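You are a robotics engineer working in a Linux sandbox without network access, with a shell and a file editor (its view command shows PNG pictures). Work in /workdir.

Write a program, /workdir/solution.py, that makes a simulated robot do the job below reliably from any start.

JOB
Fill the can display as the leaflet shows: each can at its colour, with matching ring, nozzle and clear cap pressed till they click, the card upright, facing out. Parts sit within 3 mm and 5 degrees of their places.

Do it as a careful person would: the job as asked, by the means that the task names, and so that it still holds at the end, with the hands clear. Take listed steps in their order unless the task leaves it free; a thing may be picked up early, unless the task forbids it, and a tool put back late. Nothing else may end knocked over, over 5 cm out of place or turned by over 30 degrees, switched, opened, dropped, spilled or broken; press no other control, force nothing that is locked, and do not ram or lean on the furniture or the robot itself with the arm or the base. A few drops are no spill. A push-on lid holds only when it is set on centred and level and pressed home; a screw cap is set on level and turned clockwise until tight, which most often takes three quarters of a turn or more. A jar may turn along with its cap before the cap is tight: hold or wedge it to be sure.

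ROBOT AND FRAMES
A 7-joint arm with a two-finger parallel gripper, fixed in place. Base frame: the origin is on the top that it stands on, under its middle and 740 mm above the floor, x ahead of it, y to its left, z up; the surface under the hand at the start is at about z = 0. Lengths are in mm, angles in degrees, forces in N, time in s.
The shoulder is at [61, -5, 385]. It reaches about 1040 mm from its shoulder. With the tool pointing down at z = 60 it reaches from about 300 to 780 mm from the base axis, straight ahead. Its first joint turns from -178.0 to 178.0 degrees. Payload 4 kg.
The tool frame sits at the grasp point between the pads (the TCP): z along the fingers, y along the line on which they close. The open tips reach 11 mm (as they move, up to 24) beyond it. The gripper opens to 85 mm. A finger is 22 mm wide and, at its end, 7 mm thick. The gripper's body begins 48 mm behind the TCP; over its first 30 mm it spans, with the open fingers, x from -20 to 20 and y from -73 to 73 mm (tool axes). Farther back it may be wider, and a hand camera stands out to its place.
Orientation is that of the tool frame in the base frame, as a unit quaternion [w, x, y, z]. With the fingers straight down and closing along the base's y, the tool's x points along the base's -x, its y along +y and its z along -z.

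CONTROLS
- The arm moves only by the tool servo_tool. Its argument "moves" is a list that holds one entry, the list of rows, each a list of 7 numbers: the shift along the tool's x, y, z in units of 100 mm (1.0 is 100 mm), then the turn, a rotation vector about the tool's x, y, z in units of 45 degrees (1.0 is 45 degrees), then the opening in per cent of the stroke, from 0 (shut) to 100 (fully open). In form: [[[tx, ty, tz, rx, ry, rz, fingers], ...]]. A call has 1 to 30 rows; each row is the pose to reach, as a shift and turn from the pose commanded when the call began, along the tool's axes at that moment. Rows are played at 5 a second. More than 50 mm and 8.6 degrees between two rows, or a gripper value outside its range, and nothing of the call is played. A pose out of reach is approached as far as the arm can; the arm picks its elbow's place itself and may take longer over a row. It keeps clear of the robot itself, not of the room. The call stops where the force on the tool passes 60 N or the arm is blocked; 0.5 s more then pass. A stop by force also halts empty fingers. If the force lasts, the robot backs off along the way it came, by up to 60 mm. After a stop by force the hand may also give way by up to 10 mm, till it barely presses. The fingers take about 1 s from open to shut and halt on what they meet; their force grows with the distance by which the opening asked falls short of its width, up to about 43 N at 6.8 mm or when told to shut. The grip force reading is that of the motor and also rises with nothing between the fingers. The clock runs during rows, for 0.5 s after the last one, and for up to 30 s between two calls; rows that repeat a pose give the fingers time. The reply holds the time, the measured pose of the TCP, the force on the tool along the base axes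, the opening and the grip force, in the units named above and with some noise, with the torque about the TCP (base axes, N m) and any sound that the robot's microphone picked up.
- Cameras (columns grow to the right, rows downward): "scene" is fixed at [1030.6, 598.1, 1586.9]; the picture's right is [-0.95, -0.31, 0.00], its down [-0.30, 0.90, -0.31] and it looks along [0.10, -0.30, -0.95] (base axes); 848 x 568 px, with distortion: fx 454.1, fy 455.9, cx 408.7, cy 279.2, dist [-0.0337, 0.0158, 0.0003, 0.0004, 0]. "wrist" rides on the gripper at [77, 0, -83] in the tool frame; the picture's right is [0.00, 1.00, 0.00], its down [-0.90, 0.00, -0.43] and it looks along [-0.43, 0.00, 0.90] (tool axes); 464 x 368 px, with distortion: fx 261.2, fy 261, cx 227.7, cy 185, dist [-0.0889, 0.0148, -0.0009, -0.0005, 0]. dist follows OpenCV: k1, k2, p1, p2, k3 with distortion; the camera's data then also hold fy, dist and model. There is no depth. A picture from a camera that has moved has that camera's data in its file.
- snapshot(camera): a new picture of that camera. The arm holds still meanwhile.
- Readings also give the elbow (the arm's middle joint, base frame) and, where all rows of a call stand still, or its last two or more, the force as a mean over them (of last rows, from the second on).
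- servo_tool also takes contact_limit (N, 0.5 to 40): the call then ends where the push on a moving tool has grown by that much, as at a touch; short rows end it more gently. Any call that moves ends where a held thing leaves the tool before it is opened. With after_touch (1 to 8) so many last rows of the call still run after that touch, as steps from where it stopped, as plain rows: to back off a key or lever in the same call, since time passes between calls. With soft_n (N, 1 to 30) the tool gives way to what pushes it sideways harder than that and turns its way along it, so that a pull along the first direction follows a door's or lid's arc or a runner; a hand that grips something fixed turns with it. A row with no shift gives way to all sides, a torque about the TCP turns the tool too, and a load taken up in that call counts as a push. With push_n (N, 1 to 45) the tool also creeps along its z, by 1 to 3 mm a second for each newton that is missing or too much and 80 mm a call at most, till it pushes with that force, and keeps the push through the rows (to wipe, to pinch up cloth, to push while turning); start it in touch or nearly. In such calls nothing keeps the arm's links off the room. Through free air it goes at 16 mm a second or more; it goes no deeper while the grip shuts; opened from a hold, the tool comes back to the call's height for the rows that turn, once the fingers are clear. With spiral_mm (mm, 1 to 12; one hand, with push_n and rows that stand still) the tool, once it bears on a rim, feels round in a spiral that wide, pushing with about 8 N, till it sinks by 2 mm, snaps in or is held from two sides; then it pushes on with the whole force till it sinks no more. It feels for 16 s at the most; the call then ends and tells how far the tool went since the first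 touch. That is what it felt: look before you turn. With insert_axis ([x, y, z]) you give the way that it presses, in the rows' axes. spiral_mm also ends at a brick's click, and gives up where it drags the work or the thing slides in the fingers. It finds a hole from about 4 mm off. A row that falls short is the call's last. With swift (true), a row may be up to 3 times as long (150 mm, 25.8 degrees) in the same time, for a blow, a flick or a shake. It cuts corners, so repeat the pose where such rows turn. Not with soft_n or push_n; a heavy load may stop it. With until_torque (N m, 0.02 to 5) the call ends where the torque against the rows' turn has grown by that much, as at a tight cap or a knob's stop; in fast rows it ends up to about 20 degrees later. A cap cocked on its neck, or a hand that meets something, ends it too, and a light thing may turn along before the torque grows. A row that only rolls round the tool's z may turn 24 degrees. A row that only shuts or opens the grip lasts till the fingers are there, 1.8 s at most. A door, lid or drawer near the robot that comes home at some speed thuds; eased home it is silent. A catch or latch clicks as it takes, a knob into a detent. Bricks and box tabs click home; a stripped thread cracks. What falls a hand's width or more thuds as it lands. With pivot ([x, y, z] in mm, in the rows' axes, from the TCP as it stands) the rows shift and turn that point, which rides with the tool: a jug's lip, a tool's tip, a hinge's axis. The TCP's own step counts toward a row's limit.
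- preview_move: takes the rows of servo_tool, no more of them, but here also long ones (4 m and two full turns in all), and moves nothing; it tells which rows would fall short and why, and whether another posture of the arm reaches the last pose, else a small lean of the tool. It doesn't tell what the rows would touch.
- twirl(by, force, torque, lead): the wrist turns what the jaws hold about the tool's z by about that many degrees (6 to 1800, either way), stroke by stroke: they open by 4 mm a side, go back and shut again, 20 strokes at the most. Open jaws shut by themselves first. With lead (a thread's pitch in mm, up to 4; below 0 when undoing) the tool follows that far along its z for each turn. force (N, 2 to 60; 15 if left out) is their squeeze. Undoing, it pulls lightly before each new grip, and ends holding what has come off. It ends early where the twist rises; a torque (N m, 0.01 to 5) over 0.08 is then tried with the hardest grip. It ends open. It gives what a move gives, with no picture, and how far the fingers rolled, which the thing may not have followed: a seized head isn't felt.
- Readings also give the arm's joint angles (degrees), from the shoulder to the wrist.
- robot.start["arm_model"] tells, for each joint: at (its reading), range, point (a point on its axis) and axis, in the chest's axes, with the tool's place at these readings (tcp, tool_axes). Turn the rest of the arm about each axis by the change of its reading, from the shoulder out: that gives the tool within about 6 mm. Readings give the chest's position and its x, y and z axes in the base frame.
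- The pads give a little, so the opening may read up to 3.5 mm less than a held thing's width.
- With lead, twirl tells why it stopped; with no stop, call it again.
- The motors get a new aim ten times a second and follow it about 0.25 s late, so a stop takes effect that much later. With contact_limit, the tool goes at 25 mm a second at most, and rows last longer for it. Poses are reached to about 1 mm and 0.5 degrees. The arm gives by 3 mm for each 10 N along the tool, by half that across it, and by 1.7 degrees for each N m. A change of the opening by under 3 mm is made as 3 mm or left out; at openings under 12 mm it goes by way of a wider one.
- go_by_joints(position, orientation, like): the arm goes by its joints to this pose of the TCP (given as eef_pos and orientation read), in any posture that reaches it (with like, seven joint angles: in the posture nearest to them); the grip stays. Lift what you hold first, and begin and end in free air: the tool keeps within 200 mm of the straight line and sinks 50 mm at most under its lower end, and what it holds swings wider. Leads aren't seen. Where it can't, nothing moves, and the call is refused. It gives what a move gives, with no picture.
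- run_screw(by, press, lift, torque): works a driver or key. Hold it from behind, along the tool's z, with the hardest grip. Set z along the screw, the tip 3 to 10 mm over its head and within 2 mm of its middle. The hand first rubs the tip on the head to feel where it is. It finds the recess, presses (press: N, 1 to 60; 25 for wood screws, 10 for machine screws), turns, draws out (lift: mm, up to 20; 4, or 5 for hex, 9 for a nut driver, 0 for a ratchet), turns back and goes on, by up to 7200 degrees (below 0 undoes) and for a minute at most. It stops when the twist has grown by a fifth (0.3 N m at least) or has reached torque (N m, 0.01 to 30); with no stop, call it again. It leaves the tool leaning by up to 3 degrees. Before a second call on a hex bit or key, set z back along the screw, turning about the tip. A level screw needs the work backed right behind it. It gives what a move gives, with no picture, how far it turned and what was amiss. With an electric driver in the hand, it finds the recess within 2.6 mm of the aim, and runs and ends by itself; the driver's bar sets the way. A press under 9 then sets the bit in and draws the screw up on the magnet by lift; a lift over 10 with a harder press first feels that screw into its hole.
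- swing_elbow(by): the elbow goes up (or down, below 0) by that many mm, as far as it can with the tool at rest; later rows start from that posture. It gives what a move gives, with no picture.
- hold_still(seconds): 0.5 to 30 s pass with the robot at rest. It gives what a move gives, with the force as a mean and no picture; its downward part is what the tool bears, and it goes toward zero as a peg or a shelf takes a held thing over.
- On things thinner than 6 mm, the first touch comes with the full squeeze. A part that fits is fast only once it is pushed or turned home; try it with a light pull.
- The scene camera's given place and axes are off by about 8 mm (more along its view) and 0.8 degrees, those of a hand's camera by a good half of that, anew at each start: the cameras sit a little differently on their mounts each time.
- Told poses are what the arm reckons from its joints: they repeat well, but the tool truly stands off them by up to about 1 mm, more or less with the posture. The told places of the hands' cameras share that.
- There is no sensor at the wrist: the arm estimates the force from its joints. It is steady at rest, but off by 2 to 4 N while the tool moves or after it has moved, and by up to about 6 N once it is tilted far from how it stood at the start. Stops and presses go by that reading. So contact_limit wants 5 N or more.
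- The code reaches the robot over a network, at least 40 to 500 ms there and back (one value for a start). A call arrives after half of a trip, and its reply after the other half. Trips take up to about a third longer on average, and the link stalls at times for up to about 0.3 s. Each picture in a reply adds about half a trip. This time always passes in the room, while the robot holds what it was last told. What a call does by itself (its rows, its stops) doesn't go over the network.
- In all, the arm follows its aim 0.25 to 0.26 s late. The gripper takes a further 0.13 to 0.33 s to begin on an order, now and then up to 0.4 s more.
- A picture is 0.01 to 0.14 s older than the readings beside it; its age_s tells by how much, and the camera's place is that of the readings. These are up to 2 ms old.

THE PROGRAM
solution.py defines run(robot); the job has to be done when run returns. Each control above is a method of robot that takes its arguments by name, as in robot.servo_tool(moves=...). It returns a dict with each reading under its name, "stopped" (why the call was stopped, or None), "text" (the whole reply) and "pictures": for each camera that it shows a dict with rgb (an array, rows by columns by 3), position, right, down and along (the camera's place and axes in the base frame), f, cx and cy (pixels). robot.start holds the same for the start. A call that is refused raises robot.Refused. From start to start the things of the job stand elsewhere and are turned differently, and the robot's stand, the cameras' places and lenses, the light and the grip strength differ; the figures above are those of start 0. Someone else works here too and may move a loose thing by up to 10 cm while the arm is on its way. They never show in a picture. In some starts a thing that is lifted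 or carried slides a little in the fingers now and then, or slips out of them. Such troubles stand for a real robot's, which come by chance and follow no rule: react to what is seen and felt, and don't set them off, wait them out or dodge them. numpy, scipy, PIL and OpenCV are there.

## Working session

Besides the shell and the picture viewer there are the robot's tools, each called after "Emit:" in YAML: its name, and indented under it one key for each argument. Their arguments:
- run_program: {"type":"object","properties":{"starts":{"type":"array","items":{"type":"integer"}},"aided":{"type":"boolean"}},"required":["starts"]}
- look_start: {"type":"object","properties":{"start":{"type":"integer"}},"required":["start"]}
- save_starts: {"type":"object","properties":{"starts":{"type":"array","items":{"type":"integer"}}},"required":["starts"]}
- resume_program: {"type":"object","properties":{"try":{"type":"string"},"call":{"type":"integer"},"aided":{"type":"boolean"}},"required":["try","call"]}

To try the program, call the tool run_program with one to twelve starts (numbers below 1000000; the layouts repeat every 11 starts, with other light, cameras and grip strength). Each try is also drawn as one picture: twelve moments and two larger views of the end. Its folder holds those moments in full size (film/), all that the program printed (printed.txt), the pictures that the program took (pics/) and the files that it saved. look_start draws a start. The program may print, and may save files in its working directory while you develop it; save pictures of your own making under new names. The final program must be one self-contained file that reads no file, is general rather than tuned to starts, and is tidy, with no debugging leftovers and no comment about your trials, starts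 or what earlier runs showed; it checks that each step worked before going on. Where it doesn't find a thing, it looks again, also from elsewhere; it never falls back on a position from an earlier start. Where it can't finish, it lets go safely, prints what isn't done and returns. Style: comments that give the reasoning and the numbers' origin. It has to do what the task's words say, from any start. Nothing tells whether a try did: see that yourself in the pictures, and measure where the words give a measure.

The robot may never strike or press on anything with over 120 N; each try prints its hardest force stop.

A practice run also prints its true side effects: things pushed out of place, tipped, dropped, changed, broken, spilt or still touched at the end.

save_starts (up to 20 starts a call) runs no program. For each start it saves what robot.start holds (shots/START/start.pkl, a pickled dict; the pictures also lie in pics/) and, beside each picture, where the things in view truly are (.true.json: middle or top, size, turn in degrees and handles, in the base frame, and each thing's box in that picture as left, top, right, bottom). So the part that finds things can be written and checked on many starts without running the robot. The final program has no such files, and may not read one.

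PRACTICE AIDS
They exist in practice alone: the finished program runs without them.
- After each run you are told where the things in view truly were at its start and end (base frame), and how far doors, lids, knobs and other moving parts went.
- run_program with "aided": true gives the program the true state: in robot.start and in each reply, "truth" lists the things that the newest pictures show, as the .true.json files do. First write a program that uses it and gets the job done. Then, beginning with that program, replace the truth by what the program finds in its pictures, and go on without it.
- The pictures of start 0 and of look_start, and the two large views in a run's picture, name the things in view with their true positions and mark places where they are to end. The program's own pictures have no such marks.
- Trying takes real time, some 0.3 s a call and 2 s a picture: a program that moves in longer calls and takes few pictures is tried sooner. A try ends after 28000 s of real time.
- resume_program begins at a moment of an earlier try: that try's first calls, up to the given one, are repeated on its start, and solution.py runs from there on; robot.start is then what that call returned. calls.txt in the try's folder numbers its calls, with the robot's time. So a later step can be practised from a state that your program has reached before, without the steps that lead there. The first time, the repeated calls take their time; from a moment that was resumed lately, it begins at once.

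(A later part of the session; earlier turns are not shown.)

```bash
cd /workdir/my; cat src/c_armmodel.py src/d_vision.py
```

```text
# ------------------------------------------------------------------------- the arm as a model
# Links and ranges are those of robot.start['arm_model'], set out for the arm standing straight up.

SHOULDER = np.array([60, 0, 384.8])
UPPER_ARM, FOREARM, WRIST_TO_TCP = 420.8, 314.4, 309.5
JOINT_AXES = (Z, Y, -Z, Y, -Z, Y, -Z)
# The first two joints keep the arm in front, since the robot's mast stands behind the shoulder.
JOINT_LOW = np.array([-97, -8, -170, 8, -168, -112, -168])
JOINT_HIGH = np.array([97, 122, 170, 141, 168, 112, 168])
CAMERA = pose([77, 0, -83.7], about(-Y, 25.5) @ about(Z, 90))
# The plate that carries the arm, with the round foot under it, and the arm's first link.
ROBOT = [Thing('stand', pose([30, 45, 0]), (240, 350, 100)), Thing('column', pose([60, 0, 0]), (96, 96, 440))]


def forward(joints):
    """The tool's pose, and the places of the elbow and the wrist."""
    axes, chain = np.eye(3), []
    for i, axis in enumerate(JOINT_AXES):
        axes = axes @ about(axis, joints[..., i])
        chain.append(axes[..., 2])
    elbow = SHOULDER + UPPER_ARM * chain[1]
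    wrist = elbow + FOREARM * chain[3]
    return pose(wrist + WRIST_TO_TCP * chain[5], axes @ about(Z, 180)), elbow, wrist


def postures(T):
    """The two sets of joint angles (the wrist bent either way) that reach a pose with the elbow
    straight up, or NaN. They stand along the last axis but one."""
    x, y, z = np.moveaxis(T[..., :3, 3] - WRIST_TO_TCP * T[..., :3, 2] - SHOULDER, -1, 0)
    cosine = (x * x + y * y + z * z - UPPER_ARM ** 2 - FOREARM ** 2) / (2 * UPPER_ARM * FOREARM)
    bend = np.arccos(np.clip(cosine, -1, 1))
    pitch = np.arctan2(np.hypot(x, y), z) - np.arctan2(np.sin(bend), UPPER_ARM / FOREARM + np.cos(bend))
    swing, pitch, bend = np.degrees([np.arctan2(y, x), pitch, bend])
    rest = about(-Y, pitch + bend) @ about(-Z, swing) @ T[..., :3, :3] @ about(Z, 180)
    twist = -np.degrees(np.arctan2(rest[..., 1, 2], rest[..., 0, 2]))
    roll = -np.degrees(np.arctan2(rest[..., 2, 1], -rest[..., 2, 0]))
    one = np.stack([swing, pitch, 0 * x, bend, twist, angle_from_up(rest[..., 2]), roll], -1)
    both = np.stack([one, one * [1, 1, 1, 1, 1, -1, 1] + [0, 0, 0, 0, 180, 0, 180]], -2)
    both = (both + 180) % 360 - 180
    both[((both < JOINT_LOW) | (both > JOINT_HIGH)).any(-1)] = np.nan
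    return both


def strain(joints):
    """A cost for postures near a joint's end or a singularity, where straight moves and the force
    estimate go wrong. About 1 is worth avoiding; unreachable is infinite."""
    to_end = np.minimum(joints - JOINT_LOW, JOINT_HIGH - joints)
    cost = (np.maximum(1 - to_end / [20, 12, 20, 16, 40, 15, 40], 0) ** 2).sum(-1) * 2
    cost += np.maximum(1 - abs(joints[..., 5]) / 20, 0) + abs(joints[..., [4, 6]]).sum(-1) / 600
    return np.nan_to_num(cost, nan=np.inf, posinf=np.inf)


def easiest(T):
    """The least strained posture for each pose, and its strain."""
    both = postures(T)
    cost = strain(both)
    return np.take_along_axis(both, cost.argmin(-1)[..., None, None], -2)[..., 0, :], cost.min(-1)


def knuckle(opening):
    """The y and z of a finger's inner joint: it rides on a 57.5 mm link from (13.2, -77.5) and lies
    7.5 mm outside the pad. The fingertip is 44.5 mm further along z."""
    y = opening / 2 + 7.5
    return y, (57.5 ** 2 - (y - 13.2) ** 2) ** .5 - 77.5


def fingertip(opening):
    return knuckle(opening)[1] + 44.5


def hand_balls(opening, pads=True):
    """The hand as balls (x, y, z, radius) in the tool frame."""
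    y, z = knuckle(opening)
    swing = np.arctan2(z + 77.5, y - 13.2) - np.radians(55)
    elbow = np.array([30.6, -83.5]) + 31.7 * np.array([np.cos(swing), np.sin(swing)])
    joint = np.array([y + 18, z - 6.5])
    finger = [(x, *p, 8) for p in np.linspace(joint, elbow, 5) for x in (-5.5, 5.5)]
    finger += [(x, *p, 6) for p in np.linspace([y, z], [13.2, -77.5], 3)[:2] for x in (-13.5, 0, 13.5)]
    finger += [(x, y + 8, z + 2, 8) for x in (-5.5, 5.5)]
    if pads:
        finger += [(x, y - 7.5 + r, z + dz, r) for r, dz in ((3.5, 41), (4, 33), (5.5, 24), (6.5, 14))
                   for x in (r - 11, 0, 11 - r)]
    finger = np.array(finger)
    body = [(0, -22, -72, 22), (0, 22, -72, 22), (0, 0, -72, 24), (0, -48, -85, 16), (0, 48, -85, 16),
            (0, 0, -100, 40), (0, 0, -130, 42), (0, 0, -165, 47), (0, 0, -210, 47), (0, 0, -260, 50),
            (-38, 0, -102, 26), (82, 0, -101, 22), (58, 0, -115, 20),        # plug and camera
            (56, -26, -153, 28), (56, 26, -153, 28)]                         # the arm's own camera bar
    return np.vstack([finger, finger * [1, -1, 1, 1], body])


# ------------------------------------------------------------------------------------ vision

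# Weights on red, green and blue by which each tint rises into a thing, scaled so that a good edge
# gives about 0.5. A clear cap only makes what lies behind it a little bluer.
TINTS = {'red': (1, -.7, -.3), 'yellow': (.6, .6, -1.2), 'green': (-.9, 1.5, -.6),
         'blue': (-.6, -.4, 1), 'clear': (0, -4, 4), 'white': (0, -1.5, 1.5), 'paper': (1.5, -1.5, 0),
         'edge': (-.8, .8, 0)}
BLURS = np.array([.8, 1.4, 2.5, 4.5])


def sample(image, pixels):
    flat = np.clip(pixels, -9, 999).astype(np.float32).reshape(-1, pixels.shape[-2], 2)
    values = cv2.remap(image, flat, None, cv2.INTER_LINEAR, borderMode=cv2.BORDER_REPLICATE)
    return values.reshape(pixels.shape[:-1] + image.shape[2:])


class Camera:
    """What is learnt about the wrist camera: its true pose in its told one, and how the table's
    green comes out in it, as log(red / green) and log(blue / green)."""

    def __init__(self):
        self.offset = np.eye(4)
        self.table_tint = np.array([-.06, -.13])


class View:
    """One picture of the wrist camera."""

    def __init__(self, camera, picture, opening):
        self.camera, self.opening, self.rgb = camera, opening, picture['rgb']
        axes = Rotation.from_matrix(np.array([picture[k] for k in ('right', 'down', 'along')]).T)
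        self.told = pose(picture['position'], axes.as_matrix())
        self.tool = self.told @ inv(CAMERA)
        self.focal = np.array([picture['f'], picture.get('fy', picture['f'])])
        self.middle = np.array([picture['cx'], picture['cy']])
        self.distortion = picture.get('dist', (0,) * 5)
        self.level = float(np.median(self.rgb[:len(self.rgb) * 5 // 8])) + 1
        self.blurred, self.held = {}, []

    @property
    def T(self):
        return self.told @ self.camera.offset

    def project(self, points):
        """Pixels of points that are given in the camera's frame."""
        depth = np.maximum(points[..., 2], 1)
        x, y = points[..., 0] / depth, points[..., 1] / depth
        k1, k2, p1, p2, k3 = self.distortion
        r2 = np.minimum(x * x + y * y, 3)
        k = 1 + r2 * (k1 + r2 * (k2 + r2 * k3)) + 2 * (p1 * y + p2 * x)
        return np.stack([x * k + p2 * r2, y * k + p1 * r2], -1) * self.focal + self.middle

    def pixels(self, points):
        return self.project(apply(inv(self.T), points))

    def shows(self, place, within):
        return norm(place - self.T[:3, 3]) < within and bool(sample(self.unhidden(), self.pixels(place[None]))[0])

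    def between_pads(self, thing):
        """The camera looks in between the pads, so they hide nothing that lies there."""
        return abs((inv(self.tool) @ [*thing.centre, 1])[1]) + thing.width / 2 < self.opening / 2 + 4

    def soft(self, blur):
        """The picture blurred, and scaled so that the median of its part above the fingers is 1."""
        if blur not in self.blurred:
            self.blurred[blur] = cv2.GaussianBlur(np.float32(self.rgb / self.level), (0, 0), blur)
        return self.blurred[blur]

    def blur_for(self, thing, mm):
        pixels = mm * self.focal[0] / norm(thing.centre - self.T[:3, 3])
        return BLURS[abs(BLURS - pixels).argmin()]

    def unhidden(self, things=(), hand=True):
        """1 for the pixels that neither the hand nor any of these things covers, else 0."""
        mask = np.zeros(self.rgb.shape[:2], np.uint8)
        mask[4:-4, 4:-4] = 1
        balls = hand_balls(self.opening)
        centres = apply(inv(self.T) @ self.tool, balls[:, :3])
        for centre, pixel, radius in zip(centres, self.project(centres), balls[:, 3]):
            if hand and radius < 10 and centre[2] > 20:
                size = (radius + 1.5) * self.focal[0] / centre[2] + 2
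                cv2.circle(mask, pixel.round().astype(int), int(size), 0, -1)
        for thing in things:
            points = apply(inv(self.T) @ thing.T, thing.skin())
            points = points[points[:, 2] > 10]
            if len(points) > 2:
                hull = cv2.convexHull(self.project(points).clip(-3000, 3000).round().astype(np.int32))
                cv2.fillConvexPoly(mask, hull, 0)
                cv2.polylines(mask, [hull], True, 0, 4)
        return mask

    def edges(self, cue, inner, outer, blur):
        """How strongly the cue rises from the outer to the inner pixels. Tints are compared
        cross-wise, not as ratios: shadows then count for nothing, and yet the measure is linear in
        the mix of two colours, so that it peaks right on a blurred edge."""
        a, b = sample(self.soft(blur), inner), sample(self.soft(blur), outer)
        light_a, light_b = a.mean(-1), b.mean(-1)
        light = light_a - light_b
        tint = a * light_b[..., None] - b * light_a[..., None]
        if cue == 'bright':
            return light
        if cue == 'any':
            return np.sqrt(2 * (tint * tint).sum(-1) + light * light / 4)
        return tint @ np.float32(TINTS[cue]) + light * .4 * (cue in ('white', 'paper', 'edge'))

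    def trace(self, outline, poses, blur, mask, steady=False):
        """For the pieces of an outline at poses in the camera's frame: the strength of their cue, their
        lengths in pixels and whether they show. When steady, the first pose settles the last two
        for all, so that no pose gains by creeping out of cover or towards the camera."""
        eyes = -(poses[:, None, :3, 3] @ poses[:, :3, :3])[:, 0]
        for line, cue in outline(eyes):
            pixels = np.float32(self.project(apply(poses, line)))
            step, middle = np.diff(pixels, axis=1), (pixels[:, 1:] + pixels[:, :-1]) / 2
            length = np.hypot(step[..., 0], step[..., 1]) + 1e-6
            inward = step[..., ::-1] * np.float32([blur, -blur]) / length[..., None]
            rows = slice(1 if steady else None)
            yield (self.edges(cue, middle + inward, middle - inward, blur),
                   np.minimum(length[rows], 25), sample(mask, middle[rows]))

    def match(self, *how):
        """How well the outline lies on edges. Through asinh, a miss costs its square near an edge
        whatever the contrast, and a piece that finds no edge costs a bounded amount."""
        return sum((np.arcsinh(strength / .08) * length * shows).sum(1)
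                   for strength, length, shows in self.trace(*how))

    def shading_miss(self, points, normals, expected):
        """By what share of their brightest, in the mean, the places in view are lit otherwise than expected."""
        sight = self.T[:3, 3] - points[0]
        facing, light = np.maximum(normals @ sight / norm(sight) - .25, 0), self.tints(points)[2]
        misses = light / light[facing > 0].max() - expected / expected[facing > 0].max()
        return np.average(misses ** 2, weights=facing) ** .5

    def tints(self, points):
        """At these places: log(red / green) and log(blue / green) less the table's, and the light."""
        rgb = (sample(self.soft(BLURS[0]), self.pixels(points)) * self.level + 8) / 255
        return (np.log(rgb[..., 0] / rgb[..., 1]) - self.camera.table_tint[0],
                np.log(rgb[..., 2] / rgb[..., 1]) - self.camera.table_tint[1], rgb.mean(-1))


def peak(value, middle, width):
    return np.exp(-.5 * ((value - middle) / width) ** 2)


def likeness(kind, red, blue, light):
    """How much charts of View.tints look like a kind of surface, from 0 to about 1. The middles and
    widths are those of the tints of each surface, in light and in shade."""
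    def over_surroundings(chart, scale):
        # A median keeps the boards' edges, so they don't stand out as a blur would make them.
        levels = np.uint8(np.clip(chart * scale + 128, 0, 255))
        return (np.float32(levels) - cv2.medianBlur(levels, 31)) / scale

    if kind in COLOURS:
        hue = np.degrees(np.arctan2(blue - .04, red - .1))
        middle, width, grey = {'red': (-3, 25, .25), 'yellow': (-80, 18, .33), 'green': (-130, 25, .22),
                               'blue': (120, 35, .13)}[kind]
        strong = np.clip((np.hypot(blue - .04, red - .1) - grey) / .2, 0, 1)
        return strong * peak((hue - middle + 180) % 360, 180, width)
    if kind == 'table':
        return peak(red, 0, .045) * peak(blue, 0, .06) * (light > .2) * (light < .88)
    if kind == 'wood':
        return peak(red, .27, .11) * peak(blue, -.23, .09)
    if kind == 'white':
        return np.clip(over_surroundings(np.log(light) + blue, 100) / .4, 0, 1) * peak(blue, .04, .15)
    return np.clip(over_surroundings(blue, 300) / .05, -.5, 1)


def chart_points(z, middle=(430, 50), half=(660, 930), step=3):
    """A level grid of places. By default it spans all that the arm can reach."""
    x, y = np.meshgrid(*(np.arange(m - h, m + h, step) for m, h in zip(middle, half)), indexing='ij')
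    return np.stack([x, y, np.full(x.shape, float(z))], -1)


def chart(views, kind, points, hidden_by=(), confirmed=False):
    """The likeness of places to a kind of surface, as a mean over the views that show them. Only
    what really lies at the grid's height falls on the same place in all views. To be confirmed,
    it must do so without its best view, which rules out glints."""
    values, weights = np.zeros((2, len(views)) + points.shape[:2], np.float32)
    for i, view in enumerate(views):
        shows = sample(view.unhidden(hidden_by), view.pixels(points))
        if shows.any():
            values[i] = shows * likeness(kind, *view.tints(points))
            weights[i] = shows * (500 / norm(points - view.T[:3, 3], axis=-1)) ** 2
    if confirmed:
        np.put_along_axis(weights, (values + (weights > 0)).argmax(0)[None], 0, 0)
    return (values * weights).sum(0) / (weights.sum(0) + .15)


def streaks(values, length):
    """How well a thin line of this many cells, in any direction, lies on a chart at each place."""
    x, y = np.meshgrid(*[np.arange(length) - length // 2] * 2)
    lines = [np.float32(peak(x * np.sin(a) - y * np.cos(a), 0, .8) * (np.hypot(x, y) < length / 2))
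             for a in np.radians(np.arange(0, 180, 5))]
    means = np.array([cv2.filter2D(values, -1, line / line.sum()) for line in lines])
    return means.max(0) - means.mean(0)


def summits(values, points, blur, floor, count):
    """The places of the highest local maxima of a chart."""
    values = cv2.GaussianBlur(values, (0, 0), blur / (points[1, 0, 0] - points[0, 0, 0]))
    found = (values == cv2.dilate(values, np.ones((7, 7)))) & (values > floor)
    return points[found][np.argsort(-values[found])[:count]]


def on_surface(places, yaws):
    return pose(places, about(Z, yaws))
```

```bash
cd /workdir/my; cat src/e_scene.py
```

```text
# ------------------------------------------------------------------------------ what is where

BOARD_HEIGHT = 8
SLIDE = np.array([1, 1, 0, 0, 0, .3])       # how a thing may be off that stands flat: x, y and yaw


def turned_over(T, part):
    return T @ pose(2 * part.pivot * Z, about(Y, 180))


class Scene:
    """The things of the job and their surroundings. A thing whose T is None is lost, or in the hand."""

    def __init__(self):
        self.camera = Camera()
        self.table, self.boards = None, []
        self.leaflet, self.holder, self.card = Leaflet('leaflet'), Holder('holder'), Card('card')
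        self.parts = [Can('can', c) for c in COLOURS] + [Ring('ring', c) for c in COLOURS]
        self.parts += [Nozzle('nozzle') for _ in COLOURS] + [Cap('cap') for _ in COLOURS] + [self.card]

    def known(self, but=()):
        return [t for t in (self.leaflet, self.holder, *self.parts) if t.T is not None and t not in but]

    def opaque(self, but=()):
        return [t for t in self.known(but) if not isinstance(t, Cap)]

    def stack(self, pocket):
        return [p for p in self.parts if p.seated and p.pocket == pocket]

    def display(self):
        return [self.holder] + [p for p in self.parts if p.seated]

    def home(self, part):
        """Where a part belongs: in the holder, or on its can as that really stands in its pocket."""
        T = self.holder.T @ part.seat
        for can in self.stack(part.pocket)[:1]:
            T[:2, 3] = can.T[:2, 3]
        return T

    def inside_table(self, places):
        return (self.table.size[:2] / 2 - abs((places - self.table.centre) @ self.table.T[:3, :2])).min(-1)

    def inside_room(self, places):
        """How far places are from the furniture. A poster stand overhangs the table's left end by up to
        30 mm and a wire rack stands 130 mm off its right end; in front is an aisle, behind it a narrow one."""
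        axes = self.table.T[:3, :2] * np.sign(self.table.T[[1, 0], [0, 1]])
        left, ahead = np.moveaxis((places - self.table.centre) @ axes, -1, 0)
        length, width = self.table.size[:2] / 2
        return np.min([length - 30 - left, length + 90 + left, width + 400 - ahead, width + 200 + ahead], 0)

    def floor(self, places):
        """The height of the table or board under places."""
        height = np.zeros(places.shape[:-1])
        for board in self.boards:
            height[board.distance(places * [1, 1, 0] + 4 * Z) < 0] = BOARD_HEIGHT
        return height

    # -- laying outlines over pictures

    def masks(self, thing, views):
        """For each view, the pixels in which nothing hides the thing. All views look down, so only
        what reaches higher than the thing can do that, and only from near the line of sight."""
        higher, masks = [t for t in self.opaque([thing]) if t.top > thing.top + 2], []
        for view in views:
            sight = np.linspace(thing.centre, view.T[:3, 3], 30)
            cover = [t for t in higher if t.distance(sight).min() < norm(thing.size) / 2 + 25]
            cover += [held for held in view.held if held is not thing]
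            masks.append(view.unhidden(cover, not view.between_pads(thing)))
        return masks

    def scorer(self, things, views):
        """A function that scores poses of the first thing, the others riding with it, at a blur in mm."""
        looks = [(view, thing, mask, inv(things[0].T) @ thing.T)
                 for thing in things for view, mask in zip(views, self.masks(thing, views))
                 if sample(mask, view.pixels(apply(thing.T, thing.skin() * 1.2))).any()]

        def score(poses, mm):
            return sum((view.match(thing.outline, inv(view.T) @ poses @ relative, view.blur_for(thing, mm), mask, mm < 2)
                        for view, thing, mask, relative in looks), np.zeros(len(poses)))
        return score

    def fit(self, things, views, spread, axes=np.eye(3), doubt=None):
        """Move things, as one body, to where the views show them, and return the score. Spread tells how
        far they may be off along and about the axes; doubt, where given, what is likely."""
        start, middle, score = things[0].T, things[0].centre, self.scorer(things, views)
        spread = np.array(spread, float) + 1e-6
        doubt = 2 * spread if doubt is None else np.array(doubt, float) + 1e-6

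        def poses(x):
            return pose(middle + x[..., :3] @ axes.T, spin(x[..., 3:] @ axes.T)) @ shifted(start, -middle)

        def cost(x):
            # One standard deviation costs as much as a quarter of a pixel's miss on a small part.
            return (3 * np.log1p((x / doubt) ** 2) + 300 * np.maximum(abs(x) / spread - 5, 0)).sum(1)

        x, reach = np.zeros(6), spread[:3].max()
        for share in (1, .4, .15, .05):
            x = climb(lambda x: score(poses(x), reach * share) - cost(x),
                      spread * share, x, 5, 24 * (spread > 1e-3).sum())
            if reach * share < .5:
                break
        move = poses(x) @ inv(start)
        for thing in things:
            thing.T = move @ thing.T
        return score(things[0].T[None], 1.5)[0]

    def presence(self, thing, views):
        """The share of a thing's visible outline that has an edge of the right kind, and how much of
        the outline is visible, in whole outlines."""
        found = visible = shares = 0
        paint = []
        for view, mask in zip(views, self.masks(thing, views)):
            pieces = view.trace(thing.marks, (inv(view.T) @ thing.T)[None], BLURS[1], mask)
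            strength, length, shows = (np.hstack(p) for p in zip(*pieces))
            found += (np.clip(strength / .1, -1, 1) * length * shows).sum()
            visible += (length * shows).sum()
            shares += (length * shows).sum() / length.sum()
            if thing.colour:
                points = apply(thing.T, thing.paint(apply(inv(thing.T), view.T[None, :3, 3]))[0])
                if len(points):
                    paint += list(likeness(thing.colour, *view.tints(points))[sample(mask, view.pixels(points)) > 0])
        # Print and glare take up much of a label, but a ring can't pass for a can.
        painted = min(np.mean(paint) / .4, 1) if paint else 1
        return painted * found / max(visible, 1), shares

    def gone(self, thing, views):
        """Whether the last of the views that has a clear sight of a thing's place shows it empty."""
        for view in views[::-1]:
            present, visible = self.presence(thing, [view])
            if visible > .6 and thing.shows_from(view.T[:3, 3]):
                return present < thing.evident * .6
        return False

    def best_start(self, thing, views, starts, mm, count=1):
        thing.T = starts[len(starts) // 2]
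        masks = [view.unhidden(self.opaque([thing])) for view in views]
        scores = sum(view.match(thing.outline, inv(view.T) @ starts, view.blur_for(thing, mm), mask)
                     for view, mask in zip(views, masks))
        return starts[np.argsort(-scores)[:count]]

    def choose(self, thing, views, starts, spread):
        """Fit the thing from each start and keep the best."""
        results = []
        for thing.T in starts:
            score = self.fit([thing], views, spread)
            # In doubt, standing is the likelier. A nozzle's outline is much the same any way up.
            doubt = .03 * (thing.T[2, 2] < .7)
            if isinstance(thing, Nozzle):
                doubt += np.mean([view.shading_miss(*thing.shading()) for view in views])
            results.append((score - abs(score) * doubt, thing.T))
        score, thing.T = max(results, key=lambda result: result[0])
        return score

    # -- the surroundings

    def bare_table(self, views):
        """The places, as x and y, that show the table's green. Its exact tint is learnt on the way."""
        points = chart_points(0, step=6)
        for _ in range(2):
            green = cv2.blur(chart(views, 'table', points), (3, 3))
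            _, labels, stats, _ = cv2.connectedComponentsWithStats(np.uint8(green > .25))
            large = np.isin(labels, 1 + np.flatnonzero(stats[1:, cv2.CC_STAT_AREA] > 400))
            if not large.any():
                raise Trouble('the table is not in view')
            tints = np.hstack([view.tints(points[large]) for view in views])
            self.camera.table_tint += np.median(tints[:2, likeness('table', *tints) > .05], axis=1)
        return np.float32(points[large][:, :2])

    def find_table(self, views):
        """The smallest rectangle round the green, but for stray patches, with its x along its length."""
        points = self.bare_table(views)
        rough = cv2.minAreaRect(points)[2]
        frames = about(Z, rough + np.arange(-10, 10, .25))[:, :2, :2]
        low, high = np.quantile(points @ frames, [.01, .99], axis=1)
        best = (high - low).prod(1).argmin()
        middle, size = frames[best] @ (low + high)[best] / 2, (high - low)[best] * 1.02 + 6
        yaw = np.degrees(np.arctan2(*frames[best, ::-1, 0])) + 90 * (size[0] < size[1])
        self.table = Thing('table', on_surface([*middle, 0], yaw), (max(size), min(size), 0))

    def sheet_merit(self, poses, views, masks):
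        """For poses of the leaflet, from 0 (anywhere else) to 2: how well the views agree on its print, plus
        the share of its outline that has an edge, less twice the share that shows table or wood instead.
        No one of these would do, since the sheet is as dark as the table in shade and as pale as the floor."""
        points, prints, sums = apply(poses, Leaflet.PRINT), [], 0
        for view, mask in zip(views, masks):
            pixels, tints = view.pixels(points), view.tints(points)
            shows, bare = sample(mask, pixels) * 1., likeness('table', *tints) + likeness('wood', *tints)
            (edge, length, edge_shows), = view.trace(self.leaflet.outline, inv(view.T) @ poses, BLURS[2], mask)
            sums += np.array([[(bare * shows).sum(1), shows.sum(1)],
                              [(np.tanh(edge / .1) * length * edge_shows).sum(1), (length * edge_shows).sum(1)]])
            fine, coarse = (sample(view.soft(blur), pixels).mean(-1) + .1 for blur in (BLURS[2], 8))
            eyes = apply(inv(poses @ Leaflet.SHEET), view.T[None, :3, 3]) - 150 * Y
            prints.append((np.tanh(5 * np.log(fine / coarse)), shows * (eyes[..., 2] > .25 * norm(eyes, axis=-1))))
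        shared, total = 0, .05 * len(Leaflet.PRINT)         # a small overlap must not pass for agreement
        for (a, shows_a), (b, shows_b) in itertools.combinations(prints, 2):
            shared += (2 * a * b * shows_a * shows_b).sum(1)
            total += ((a * a + b * b) * shows_a * shows_b).sum(1)
        bare, edged = sums[:, 0] / (sums[:, 1] + 100)
        return shared / total + edged - 2 * bare

    def find_leaflet(self, views):
        """Its lower edge is somewhere on the border of the bare table or boards, with table under its foot."""
        points, masks = chart_points(0, step=6), [view.unhidden(ROBOT) for view in views]
        bare = cv2.GaussianBlur(chart(views, 'table', points) + chart(views, 'wood', points), (0, 0), 2)
        back = -np.stack(np.gradient(bare), -1)
        border = (norm(back, axis=-1) > .04) & (abs(bare - .45) < .15)
        starts = on_surface(points[border], np.degrees(np.arctan2(-back[border, 0], back[border, 1])))
        feet = apply(starts, 90 * Y[None])[:, 0]
        starts = starts[(self.inside_table(feet) > 0) & (ROBOT[0].distance(feet) > 40)]
        merits, results = self.sheet_merit(starts, views, masks), []
        for _ in range(6):
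            start = starts[merits.argmax()]
            merits[norm(starts[:, :3, 3] - start[:3, 3], axis=1) < 40] = -np.inf
            x = climb(lambda x: self.sheet_merit(start @ on_surface(x * [1, 1, 0], x[:, 2]), views, masks),
                      [25, 10, 6], np.zeros(3), 10, 60)
            results.append(start @ on_surface(x * [1, 1, 0], x[2]))
        merits = self.sheet_merit(np.array(results), views, masks)
        self.leaflet.T = results[merits.argmax()]
        self.report_merit(merits)
        return merits.max() > 1

    def find_holder(self, views):
        """Any two of its coloured patches, at the right distance, give a guess."""
        holder, points, guesses = self.holder, chart_points(30), []
        riders = self.display()[1:]
        hidden_by = self.opaque([holder] + riders)
        patches = {c: summits(chart(views, c, points, hidden_by), points, 7, .1, 8) for c in COLOURS}
        for first, second in itertools.combinations(COLOURS, 2):
            for a, b in itertools.product(patches[first], patches[second]):
                if abs(norm(b - a) - (POCKET_X[second] - POCKET_X[first])) < 25:
                    guess = on_surface((a + b) / 2, np.degrees(np.arctan2(*(b - a)[1::-1])))
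                    guesses.append(guess @ pose([-(POCKET_X[first] + POCKET_X[second]) / 2, 21, -30]))
        old = holder.T
        if guesses:
            self.choose(holder, views, self.best_start(holder, views, np.array(guesses), 6, 3), 6 * SLIDE)
        if not guesses or self.presence(holder, views)[0] < holder.evident:
            holder.T = old
            return False
        for part in riders:
            part.T = holder.T @ inv(old) @ part.T
        return True

    def calibrate(self, views):
        """Find the camera's true seat on the hand, as that with which all views agree on the holder."""
        holder, x = self.holder, np.zeros(9)
        start, masks = holder.T, self.masks(holder, views)
        doubt = np.array([4, 4, 4, .5, .5, .5])             # the stated error of the camera's mount

        def poses(x):
            return pose(x[..., :3], spin(x[..., 3:6])), start @ on_surface(x[..., 6:] * [1, 1, 0], x[..., 8])

        def score(x):
            offset, T = poses(x)
            return sum(view.match(holder.outline, inv(view.told @ offset) @ T, blur, mask, blur < 2)
                       for view, mask in zip(views, masks)) - 6 * ((x[:, :6] / doubt) ** 2).sum(1)

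        for blur, share in zip(BLURS[[3, 2, 1, 0, 0]], (1, .6, .3, .12, .05)):
            x = climb(score, share * np.r_[doubt, 3, 3, 1], x, 10, 200)
        self.camera.offset, holder.T = poses(x)

    def find_boards(self, views):
        points = chart_points(BOARD_HEIGHT)
        wood = (chart(views, 'wood', points, self.opaque()) > .3) & (self.inside_table(points) > -10)
        wood = cv2.morphologyEx(np.uint8(wood), cv2.MORPH_OPEN, np.ones((3, 3)))
        count, labels, stats, _ = cv2.connectedComponentsWithStats(wood)
        self.boards = []
        for label in 1 + np.flatnonzero(stats[1:, cv2.CC_STAT_AREA] > 1000):
            middle, size, yaw = cv2.minAreaRect(np.float32(points[labels == label][:, :2]))
            self.boards.append(Thing('board', on_surface([*middle, 0], yaw), (*np.add(size, 3), BOARD_HEIGHT)))

    # -- the loose parts

    def rests(self, part, place):
        """Poses in which a part may rest at a place: standing, and for the tall ones lying."""
        foot = place * [1, 1, 0] + self.floor(place[None])[0] * Z
        if part is self.card:
            return on_surface(foot, np.arange(0, 180, 10))
        lying = pose(foot + part.width / 2 * Z, about(Z, np.arange(0, 360, 30)) @ about(Y, 90))
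        lying = lying @ pose(-part.pivot * Z)
        return np.vstack([pose(foot)[None], lying[:0 if isinstance(part, Ring) else None]])

    def locate(self, part, views, place, within, guess=None):
        """Fit a part in whatever way it rests near a place, and return the score."""
        rests = self.rests(part, place)
        shifts = np.stack(grid(*[np.linspace(-within, within, 7)] * 2, [0]), -1)
        kinds = [rests] if part is self.card else [rests[:1], rests[1:]]
        starts = [self.best_start(part, views, shifted(kind[:, None], shifts).reshape(-1, 4, 4), within / 4)[0]
                  for kind in kinds if len(kind)]
        if part.round:
            starts += [turned_over(start, part) for start in starts[guess is None or not isinstance(part, Nozzle):]]
        starts += [] if guess is None else [guess]
        reach = max(within / 4, 2)
        tilt = 0 if isinstance(part, Nozzle) else 6         # too small to tell a tilt by, or to rest tilted
        spread = [2 * reach, 2 * reach, 0, 0, 0, 5] if part is self.card else [reach, reach, 2, tilt, tilt, 6]
        score = self.choose(part, views, starts, spread)
        if part is self.card:
            self.face_card(views, guess)
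        return score

    def settle(self, part, views):
        """A part that seems to stand or lie nearly flat does so exactly: fit it again that way."""
        tilt = angle_from_up(part.T[:3, 2])
        flat = 90 * round(tilt / 90)
        if abs(tilt - flat) > (6 if flat != 90 else 3):
            return
        axis = np.cross(Z, part.T[:3, 2] + 1e-9 * X)
        axes = about(axis / norm(axis), flat - tilt) @ part.T[:3, :3]
        lift = (part.width if flat == 90 else part.height) / 2
        floors = np.array([0, BOARD_HEIGHT])
        misses = abs(part.centre[2] - lift - floors)
        best = (misses + 3 * (floors != self.floor(part.centre[None]))).argmin()
        if misses[best] < 5:
            part.T = pose([*part.centre[:2], floors[best] + lift], axes) @ pose(-part.height / 2 * Z)
            self.fit([part], views, [1.5, 1.5, 0, 0, 0, 2 * (flat == 90 or not part.round)])

    def face_card(self, views, guess):
        """Turn the card's frame so that -y is its purple side, which has far less green than the white
        one. The guess counts a fifth of a good view, and so decides where all are edge-on."""
        card = self.card
        points = apply(card.T, np.stack(grid(np.linspace(-40, 40, 9), [0], [25, 35, 45]), -1))
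        votes = 0 if guess is None else -.002 * card.T[:3, 1] @ guess[:3, 1]
        for view, mask in zip(views, self.masks(card, views)):
            red, blue, _ = view.tints(points)
            shows, eye = sample(mask, view.pixels(points)), apply(inv(card.T), view.T[None, :3, 3])[0]
            if abs(eye[1]) > .15 * norm(eye):
                votes += (shows * np.clip(red + blue - .3, -.15, .15)).sum() * eye[1] / norm(eye) ** 2
        if votes > 0:
            card.T = card.T @ pose(axes=about(Z, 180))

    def measure_card(self, view):
        """Where a card that stands between the open fingers is along its length."""
        card = self.card
        before, axes = card.T, card.T[:3, :3]
        self.fit([card], [view], [0, .7, 0, 0, 0, .5], axes)
        shifts = np.outer(np.arange(-9, 9, .25), axes[:, 0])
        scores = view.match(card.ends, inv(view.T) @ shifted(card.T, shifts), BLURS[1], view.unhidden(hand=False))
        card.T = shifted(before, shifts[(scores - norm(shifts, axis=1) / 2).argmax()])

    def find(self, part, views):
        """Search the views for a part, and for its lost twins; tell whether it was found."""
        twins = [p for p in self.parts if p.name == part.name and p.T is None and p is not part]
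        kind, z, blur, within = {Can: (part.colour, 35, 12, 24), Ring: (part.colour, 14, 12, 10),
                                 Nozzle: ('white', 18, 4, 6), Cap: ('clear', 28, 12, 12),
                                 Card: ('white', 71, 3, 15)}[type(part)]
        part.T, points, found = None, chart_points(z), []
        hidden_by = self.opaque() + ROBOT
        values = chart(views, kind, points, hidden_by, True) * (self.inside_table(points) > 15)
        if part is self.card:
            values = streaks(values, 37)
        masks = [view.unhidden(hidden_by) for view in views]
        for place in summits(values, points, blur, .08, 5 + 3 * len(twins)):
            showing = [view for view, mask in zip(views, masks) if sample(mask, view.pixels(place[None]))[0]]
            nearest = sorted(showing, key=lambda view: norm(view.T[:3, 3] - place))[:4]
            if len(nearest) > 1:
                score = self.locate(part, nearest, place, within)
                present, visible = self.presence(part, nearest)
                mirage = sum(norm(part.centre - missed) < 25 for missed in part.missed_at) > 1
                if present > part.evident and visible > 1.1 and self.inside_table(part.centre) > 10 and not mirage:
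                    found.append((present ** 2 * score, part.T, nearest))
                self.report_candidate(part, place, score, present, visible)
        part.T, waiting = None, [part] + twins
        for _, T, nearest in sorted(found, key=lambda f: -f[0]):
            centre = apply(T, part.height / 2 * Z[None])
            if waiting and all(t.distance(centre)[0] > part.width / 5 for t in self.known() + ROBOT):
                waiting[0].T = T
                self.settle(waiting.pop(0), nearest)
        return part.T is not None

    def find_parts(self, views):
        """Find all parts afresh: the tall ones first, since they hide others and could pass for rings."""
        for part in self.parts:
            part.T = None
        for group in (self.parts[:4] + [self.card], self.parts[4:-1]):
            for part in {part.name: part for part in group}.values():
                self.find(part, views)
            self.find_boards(views)

    def report_candidate(self, *a):
        pass

    def report_merit(self, *a):
        pass
```

```bash
cd /workdir/my; cat src/f_arm.py src/g_plan.py
```

```text
# ------------------------------------------------------------------------------------ moving

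STROKE = 85
TOUCH = 7           # the force estimate is off by up to 4 N in motion, so a touch must be firmer than that
BERTH = 45          # the room that the arm leaves round things on its way


class Dropped(Trouble):
    """The part is no longer between the fingers."""


class Blocked(Exception):
    """The arm ran into something that the scene does not hold, so it is not safe to go on."""


class Arm:
    """Moves the robot, clear of all that the scene holds. T is the tool's measured pose and aim the
    commanded one; the load is the part in the fingers, and grip its pose in the tool frame."""

    def __init__(self, robot, scene):
        self.robot, self.scene = robot, scene
        self.load = self.grip = None
        self.asked = 100
        self.clicks = 0
        self.unknown_below = 290        # until they are found, things may reach as high as the leaflet
        self.note(robot.start)

    def note(self, reply, aim=None):
        w, *xyz = reply['orientation']
        self.T = pose(reply['eef_pos'], Rotation.from_quat([*xyz, w]).as_matrix())
        self.aim = self.T if aim is None or reply.get('stopped') else aim
        self.joints, self.opening = np.array(reply['joint angles']), reply['opening']
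        self.force = np.array(reply.get('mean force', reply['force']))
        self.clicks += any(sound in str(reply.get('heard')) for sound in ('snap', 'click'))
        # The pads give by up to 3.5 mm.
        if self.load and self.opening < max(self.load.width - 4, self.load.width * .4):
            part, self.load = self.load, None
            part.last_seen = self.T[:3, 3] * [1, 1, 0]
            raise Dropped(f'the {part.name} slipped out of the fingers')
        return reply.get('stopped')

    def look(self):
        view = View(self.scene.camera, self.robot.snapshot(camera='wrist')['pictures']['wrist'], self.opening)
        if self.load:
            held = copy.copy(self.load)
            held.T = view.tool @ self.grip
            view.held = [held]
        return view

    # -- room

    def clearance(self, joints, opening=None, loaded=True, ignore=(), floor=0):
        """The least gap between the arm, in each of these postures, and anything else."""
        balls = hand_balls(self.opening if opening is None else opening)
        if loaded and self.load:
            balls = np.vstack([balls, np.c_[apply(self.grip, self.load.balls()[:, :3]), self.load.balls()[:, 3]]])
        tools, elbows, wrists = forward(joints)
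        forearm = np.stack([wrists + (elbows - wrists) * k for k in (0, .25, .5)], 1)
        centres = np.concatenate([apply(tools, balls[:, :3]), forearm], 1)
        radii = np.r_[balls[:, 3], [52] * 3]
        below = [centres[..., 2] - max(floor, self.unknown_below)] + [b.distance(centres) for b in self.scene.boards]
        gaps = np.min(below, 0) - radii
        # The height of a surface is known far better than the place of a thing.
        gaps = np.minimum(gaps * 8, gaps + 14)
        if self.scene.table is not None:
            gaps = np.minimum(gaps, self.scene.inside_room(centres) - radii)
        low, high = centres.min((0, 1)), centres.max((0, 1))
        for thing in self.scene.known(ignore) + ROBOT:
            if norm(thing.centre - thing.centre.clip(low, high)) < norm(thing.size) + 52 + BERTH:
                gaps = np.minimum(gaps, thing.distance(centres) - radii)
        return gaps.min(1)

    def raised(self, joints):
        """The posture itself and higher ones like it, drawn in where the arm is too short."""
        T = forward(joints)[0]
        inward = (SHOULDER - T[:3, 3]) * [1, 1, 0]
        result = [joints]
        for rise in (50, 120, 200, 300):
            options = postures(shifted(T, rise * Z + np.outer([0, .08, .16, .25, -.2, -.5], inward)))
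            for pair in options:
                change = np.nan_to_num(abs(pair - joints).max(1), nan=np.inf)
                if change.min() < 100:
                    result.append(pair[change.argmin()])
                    break
        return result

    def route(self, goal):
        """The shortest chain of straight joint moves that keeps its berth, less near its two ends."""
        ends = np.array([self.joints, goal])
        end_places, end_gaps = forward(ends)[0][:, :3, 3], self.clearance(ends)
        nodes = self.raised(self.joints), self.raised(goal)
        checked = {}

        def lack(a, b):
            key = a.tobytes(), b.tobytes()
            if key not in checked:
                path = np.linspace(a, b, int(abs(b - a).max() / 2.5) + 2)
                away = norm(forward(path)[0][:, None, :3, 3] - end_places, axis=-1)
                wanted = np.minimum((end_gaps * .8 + away * .2).min(1), BERTH)
                gaps = self.clearance(path)
                checked[key] = np.inf if gaps.min() < min(5, end_gaps.min() - 2) else (wanted - gaps).max()
            return checked[key]

        # With the upper arm upright and the forearm level, the hand is above everything.
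        hubs = ends.copy()
        hubs[:, 1:4] = 5, 0, 85
        chains = [[self.joints] + [a] * (i > 0) + list(hubs[via]) + [b] * (j > 0) + [goal]
                  for (i, a), (j, b) in itertools.product(*map(enumerate, nodes)) for via in ([], [0], [1], [0, 1])]
        chains.sort(key=lambda chain: (abs(np.diff(chain, axis=0)).max(1) + 25).sum())
        best, least = None, np.inf
        for chain in chains:
            worst = max(lack(a, b) for a, b in zip(chain, chain[1:]))
            if worst < least:
                best, least = chain, worst
            if least <= 0:
                break
        if best is None:
            raise Trouble('no clear way for the arm')
        return best

    # -- moves

    def travel(self, goal):
        """Go to a posture, round whatever is in the way."""
        chain = self.route(goal)
        for a, b in zip(chain, chain[1:]):
            # go_by_joints leaves the straight joint move where its arc is too wide, so swings go in pieces.
            for joints in np.linspace(a, b, int((abs(b - a) / [65, 50, 90, 60, 170, 90, 340]).max()) + 2)[1:]:
                T = forward(joints)[0]
                *xyz, w = Rotation.from_matrix(T[:3, :3]).as_quat().tolist()
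                try:
                    stopped = self.note(self.robot.go_by_joints(
                        position=T[:3, 3].tolist(), orientation=[w, *xyz], like=joints.tolist()), T)
                except self.robot.Refused:
                    stopped = self.follow(forward(np.linspace(self.joints, joints, 6)[1:])[0])
                if norm(self.force) > 20 or 'force' in str(stopped) or 'blocked' in str(stopped):
                    raise Blocked('the arm ran into something')
                if stopped or norm(self.T[:3, 3] - T[:3, 3]) > 25:
                    raise Trouble(f'the arm did not get through ({stopped})')

    def play(self, poses, **options):
        rows = [[*(inv(self.aim) @ T)[:3, 3] / 100, *turn_between(self.aim, T) / 45, self.asked] for T in poses]
        return self.note(self.robot.servo_tool(moves=[np.array(rows).tolist()], **options), poses[-1])

    def follow(self, corners, step=40, rest=1, **options):
        """Go along straight lines through poses, and rest there for some rows as the motors catch up."""
        poses = []
        for a, b in zip([self.aim, *corners], corners):
            shift, turn = b[:3, 3] - a[:3, 3], turn_between(a, b)
            count = int(max(norm(shift) / step, norm(turn) / 7)) + 1
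            poses += [pose(a[:3, 3] + shift * k, a[:3, :3] @ spin(turn * k)) for k in np.arange(1, count + 1) / count]
        while len(poses) + rest > 30:
            stopped = self.play(poses[:20], **options)
            if stopped:
                return stopped
            poses = poses[20:]
        return self.play(poses + poses[-1:] * rest, **options)

    def reach(self, T):
        """Go straight to a pose. Each new aim is missed by up to 0.5 mm along each axis, at random,
        so only a larger miss is worth correcting."""
        start, rest = self.aim, self.force
        for _ in range(3):
            stopped = self.follow([T], step=25, rest=2)
            if abs(self.T - T)[:3, 3].max() < 1 and norm(turn_between(self.T, T)) < 1:
                return
            self.aim = self.T
            if stopped or norm(self.force - rest) > TOUCH + 2:
                self.follow([start], step=25)
                raise Trouble('the hand met something on its way')
        if norm((self.T - T)[:3, 3]) > 4:
            raise Trouble('the hand fell short of its place')

    def rise(self, by):
        self.follow([shifted(self.aim, by * Z)], step=25)

    def feel(self, T):
        """Move slowly to a pose, and tell whether something was touched on the way."""
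        start = self.aim
        touched = bool(self.follow([T], step=4, rest=2, contact_limit=TOUCH))
        if touched:
            # The aim stays on the line, as far along as the tool got.
            way = (T - start)[:3, 3]
            self.aim = pose(start[:3, 3] + way * (way @ (self.T - start)[:3, 3]) / (way @ way), T[:3, :3])
        return touched

    def press(self, force):
        """Push straight down till a click or that force, then take the load off. Tell if it clicked."""
        clicks = self.clicks
        self.play([self.aim] * 3)
        start, rest = self.aim, self.force[2]
        while self.clicks == clicks and self.force[2] - rest < force and self.aim[2, 3] > start[2, 3] - 30:
            # The arm gives 1 mm for 1.7 N, and partly sideways, which would drag the light holder along.
            sideways = (.7 * (start - self.T)[:2, 3]).clip(-1, 1)
            if self.play([shifted(self.aim, [*sideways, -2.5])] * 3):
                break
        self.play([shifted(start, (self.T - start)[2, 3] * Z)] * 3)
        return self.clicks > clicks

    def fingers(self, opening):
        self.asked = min(100 * opening / STROKE, 100)
        self.play([self.aim] * 2)

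    def take(self, part):
        """Shut the fingers on a part where the scene has it."""
        self.fingers(0)
        if not max(part.width - 4, part.width * .4) < self.opening < part.width + 3:
            self.fingers(part.width + 2 * PLAY)
            raise Trouble(f'the fingers did not close on the {part.name}')
        self.load, self.grip, part.T = part, squared(inv(self.T) @ part.T, part), None

    def release(self, play=6):
        part, self.load = self.load, None
        part.T = self.T @ self.grip
        self.fingers(part.width + 2 * play)


def squared(grip, part):
    """A part's pose in the tool frame, as flat pads leave it: in the middle and square to them."""
    pitch = np.degrees(np.arctan2(grip[0, 2], grip[2, 2]))
    facing = 180 * (not part.round and grip[1, 1] < 0)
    return pose(grip[:3, 3] * [1, 0, 1], about(Y, pitch) @ about(Z, facing))


# ------------------------------------------------------------------------- choosing hand poses

PLAY = 8                                # between each open finger and a part: several times the error of a fit


def crowding(gap):
    """The cost of passing a thing by this gap."""
    return np.where(gap > 2.5, 3 * np.maximum(1 - gap / 20, 0) ** 2, np.inf)


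def firmness(part, grip):
    """How much of the part's wall the pads (22 by 37 mm) bear on, as a share of what is needed."""
    x, _, z = np.moveaxis(apply(grip, np.outer(np.linspace(*part.wall, 60), Z)), -1, 0)
    tip = fingertip(part.width)
    borne = (part.wall[1] - part.wall[0]) * ((abs(x) < 10.5) & (z < tip) & (z > tip - 37)).mean(-1)
    return np.minimum(borne / part.bearing, 1)


def grips(part):
    """The ways to hold a part, as its poses in the tool frame, and what each costs. The hand may
    lean about the line of closing, and the pads may bear nearer their tips or corners."""
    hold, lean, depth, side = grid(part.holds, np.arange(-180, 180, 10), [-1, .5, 2, 4, 6.5, 10, 15], [0, -3, 3, -6, 6])
    axes = downward(0, lean)
    offset = np.stack([side, 0 * side, depth - fingertip(part.width)], -1)
    held = inv(pose(np.outer(hold, Z) + (axes @ offset[..., None])[..., 0], axes))
    firm, body = firmness(part, held), hand_balls(part.width)[-15:]
    fits = (firm > .35) & ((part.distance(body[:, :3], held) - body[:, 3]).min(1) > 5)
    held, cost = held[fits], (3 * (1 - firm) + .03 * abs(side) + .3 * (hold != part.holds[0]))[fits]
    if part.round:
        return held, cost
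    return np.vstack([held, held @ pose(axes=about(Z, 180))]), np.tile(cost, 2)


def upright_grip(card, grip):
    """The card held by the middle of its upper edge, facing the same way as in this grip."""
    tool = pose((card.height + fingertip(card.width) - 10) * Z, downward(180 * (grip[1, 1] < 0)))
    return inv(tool)


class Planner:
    """Chooses where the hand should stand to look at, take or put a thing."""

    def __init__(self, arm):
        self.arm, self.scene = arm, arm.scene
        # Where a part may be brought, each with the cost of the further handling that it leaves.
        self.goals = [(self.seat_poses, 0), (self.standing_poses, 4), (self.lying_poses, 12)]

    def vantage(self, place, distance, earlier, subject, side):
        """A posture from which the camera sees a place: from another side than in the earlier views, or
        from the side asked for."""
        heading, pitch, scale = grid(HEADINGS, [12, 25, 38, 50], [1, 1.25, 1.6])
        axes = downward(heading, pitch - 18)
        # The place is to show a little above the picture's middle, clear of the fingers.
        sight = axes @ about(-Y, 18) @ Z
        eyes = place - sight * (distance * scale)[:, None]
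        joints, cost = easiest(pose(eyes - axes @ CAMERA[:3, 3], axes))
        cost = cost / 2 + 2 * (scale - 1) + abs(pitch - 30) / 40 + abs(joints - self.arm.joints).max(1) / 120
        cost += 8 * sight @ side
        for view in earlier:
            other = (place - view.T[:3, 3]) / norm(place - view.T[:3, 3])
            cost += 4 * np.maximum(1 - norm(sight - other, axis=1) / .7, 0)
        rays = place + (eyes - place)[:, None] * np.linspace(.1, 1, 19)[:, None]
        for thing in self.scene.opaque(subject):
            cost += .3 * np.clip(12 - thing.distance(rays).min(1), 0, 15)
        usable = np.flatnonzero(np.isfinite(cost))
        if len(usable):
            cost[usable] += crowding((self.arm.clearance(joints[usable]) - 20) / 2)
        if not np.isfinite(cost).any():
            raise Trouble('no place to look from')
        return joints[np.nanargmin(cost)]

    def rough_costs(self, part, T, tools):
        """What hand poses at a part in pose T cost by their lean and by the arm's posture alone. The
        fingertips' corners must stay above the part's lowest point."""
        lean, sideways = angle_from_up(-tools[..., :3, 2]), abs(tools[..., 2, 1])
        corners = tools[..., 2, 3] + fingertip(part.width) * tools[..., 2, 2] - 10 * abs(tools[..., 2, 0])
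        cost = np.full(lean.shape, np.inf)
        usable = (lean < 66) & (sideways < .4) & (corners > apply(T, part.skin())[:, 2].min())
        if usable.any():
            cost[usable] = easiest(tools[usable])[1] + (lean[usable] / 40) ** 2 + 3 * sideways[usable]
        return cost

    def best_pose(self, part, tools, rough, rise, **surroundings):
        """Of these hand poses at a part, the cheapest that can also be come to from straight above."""
        tools, cost = tools[np.argsort(rough)[:48]], np.sort(rough)[:48]
        column = shifted(tools[:, None], np.outer([0, 12, 30, rise / 2, rise], Z))
        both = postures(column)
        strains = strain(both).max(1)
        joints = both[np.arange(len(both)), :, strains.argmin(1)]
        cost = cost + strains.min(1) / 2 + abs(np.diff(joints, axis=1)).max((1, 2)) / 60
        usable = np.flatnonzero(np.isfinite(cost))
        if not len(usable):
            return np.inf, None, None
        joints = joints[usable]
        gaps = self.arm.clearance(joints.reshape(-1, 7), part.width + 2 * surroundings.pop('play'),
                                  False, **surroundings).reshape(len(usable), -1).min(1)
        shut = self.arm.clearance(joints[:, 0], part.width, False, **surroundings)
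        cost = cost[usable] + crowding(np.minimum(gaps, shut))
        best = cost.argmin()
        return cost[best], tools[usable[best]], joints[best, -1]

    def surroundings(self, part, T):
        """What counts as being in the way of the hand at a part in pose T. On a can the fingers come
        close to what is under the part, and need only stay above the part's underside."""
        under = [p for p in self.scene.parts if p.seated and norm((p.centre - T[:3, 3])[:2]) < 25 and T[2, 3] > 90]
        return dict(ignore=[part] + under, floor=T[2, 3] if under else 0)

    def take_poses(self, part):
        """The part's frame turned every way that makes no difference, beginning with its y level."""
        if not part.round:
            return part.T[None]
        up = part.T[2, :3]
        return part.T @ pose(axes=about(Z, HEADINGS + np.degrees(np.arctan2(up[1], up[0]))))

    def seat_poses(self, part):
        """The poses in which the part is home. The card may lean out a little in its slot, which takes
        the hand away from the caps."""
        turns = about(Z, HEADINGS) if part.round else about(X, [0, 4])
        return self.scene.home(part) @ pose(part.short * Z, turns)

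    def spare_places(self, part, radius):
        """A few free, flat spots within easy reach, well apart, and their bearings from the arm."""
        places = chart_points(0, step=20).reshape(-1, 3)
        places[:, 2] = self.scene.floor(places)
        room = np.min([t.distance(places + 15 * Z) for t in self.scene.known([part]) + ROBOT]
                      + [self.scene.inside_table(places)], 0)
        footprint = cylindrical(radius + 30, np.radians(HEADINGS), 0)
        flat = (self.scene.floor(places[:, None] + footprint) == places[:, 2:]).all(1)
        x, y, _ = (places - SHOULDER).T
        merit = np.minimum(room, 150) - np.maximum(abs(np.hypot(x, y) - 520) - 80, 0)
        merit -= .03 * norm(places - self.scene.holder.centre, axis=1) + 1000 * (~flat | (room < radius + 25) | (x < 130))
        chosen = []
        while len(chosen) < 3 and merit.max() > -500:
            chosen.append(merit.argmax())
            merit[norm(places - places[chosen[-1]], axis=1) < 130] = -np.inf
        if not chosen:
            raise Trouble(f'there is no free spot for the {part.name}')
        return places[chosen, None], np.degrees(np.arctan2(y, x))[chosen, None]

    def standing_poses(self, part):
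        """The card stands in the arm's own plane, where the hand rights itself by the wrist's bend alone."""
        places, bearings = self.spare_places(part, part.size[0] / 2)
        return on_surface(places, bearings + (HEADINGS if part.round else [0, 180])).reshape(-1, 4, 4)

    def lying_poses(self, part):
        """The ways to lay a part down from which it is best stood up."""
        places, bearings = self.spare_places(part, part.height / 2)
        poses = on_surface(places + part.width / 2 * Z, bearings + np.arange(0, 360, 90)).reshape(-1, 4, 4)
        poses, trial, costs = poses @ pose(-part.height / 2 * X, about(Y, 90)), copy.copy(part), []
        for trial.T in poses:
            costs.append(self.take(trial, self.goals[:2])[0])
        poses = poses[np.argsort(costs)[:np.isfinite(costs).sum().clip(1, 3)]]
        return np.vstack([poses, poses @ pose(axes=about(Z, 180))])

    def put(self, part, goal, poses, grip):
        """Cost, hand pose and posture above it for bringing a part in this grip to one of a goal's poses."""
        tools = poses @ inv(grip)
        cost, tool, above = self.best_pose(part, tools, self.rough_costs(part, poses[0], tools), part.entry + HOVER,
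                                           play=6, **self.surroundings(part, poses[0]))
        if goal == self.seat_poses and part.snaps:
            cost += 15 * max(.85 - firmness(part, grip), 0)         # a push would twist it out of a scant grip
        if goal != self.seat_poses and not part.round and np.isfinite(cost):
            cost += self.put(part, self.seat_poses, self.seat_poses(part), upright_grip(part, grip))[0]
        return cost, tool, above

    def bring(self, part, grip, may_insert):
        """Whether a part in this grip is best brought straight home, the hand pose for putting it,
        and the posture above that."""
        best = np.inf, False, None, None
        for goal, extra in self.goals[not may_insert:2 + part.round]:
            if extra < best[0]:
                cost, tool, above = self.put(part, goal, goal(part), grip)
                if cost + extra < best[0]:
                    best = cost + extra, goal == self.seat_poses, tool, above
        if best[2] is not None:
            return best[1:]
        # It sits too badly in the fingers for any of these, so it is just lowered till something touches.
        places, bearings = self.spare_places(part, part.height / 2)
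        depth = max(apply(grip, part.skin())[:, 2].max(), fingertip(part.width))
        tools = pose(places + depth * Z, downward(bearings + HEADINGS)).reshape(-1, 4, 4)
        joints, cost = easiest(shifted(tools, HOVER * Z))
        return False, tools[cost.argmin()], joints[cost.argmin()]

    def take(self, part, goals=None):
        """The cost, the hand pose at which to take a part, and the posture above it: chosen together
        with the pose for putting it, since the grip is the same for both."""
        held, weakness = grips(part)
        tools = self.take_poses(part) @ inv(held)[:, None]
        rough = self.rough_costs(part, part.T, tools)
        for tool in part.shunned:
            rough += 3 * (abs(tools[..., :3, :3] - tool[:3, :3]).max((-1, -2)) < .45)
        usable = np.flatnonzero(np.isfinite(rough.min(1)))
        best = np.inf, None, None
        for goal, extra in goals or self.goals[part.toppled:2 + part.round]:
            if extra >= best[0] or not len(usable):
                break
            poses = goal(part)
            turned = self.rough_costs(part, poses[0], poses @ inv(held[usable])[:, None]).min(1)
            bounds = extra + weakness[usable] + rough[usable].min(1) + turned
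            for bound, i in sorted(zip(bounds, usable))[:100]:
                if bound >= best[0]:
                    break
                rise = max(part.top - tools[i, rough[i].argmin(), 2, 3] + 45, 50)
                cost, tool, joints = self.best_pose(part, tools[i], rough[i], rise,
                                                    play=PLAY, **self.surroundings(part, part.T))
                cost += extra + weakness[i]
                if cost < best[0]:
                    cost += self.put(part, goal, poses, held[i])[0]
                if cost < best[0]:
                    best = cost, tool, joints
        return best
```

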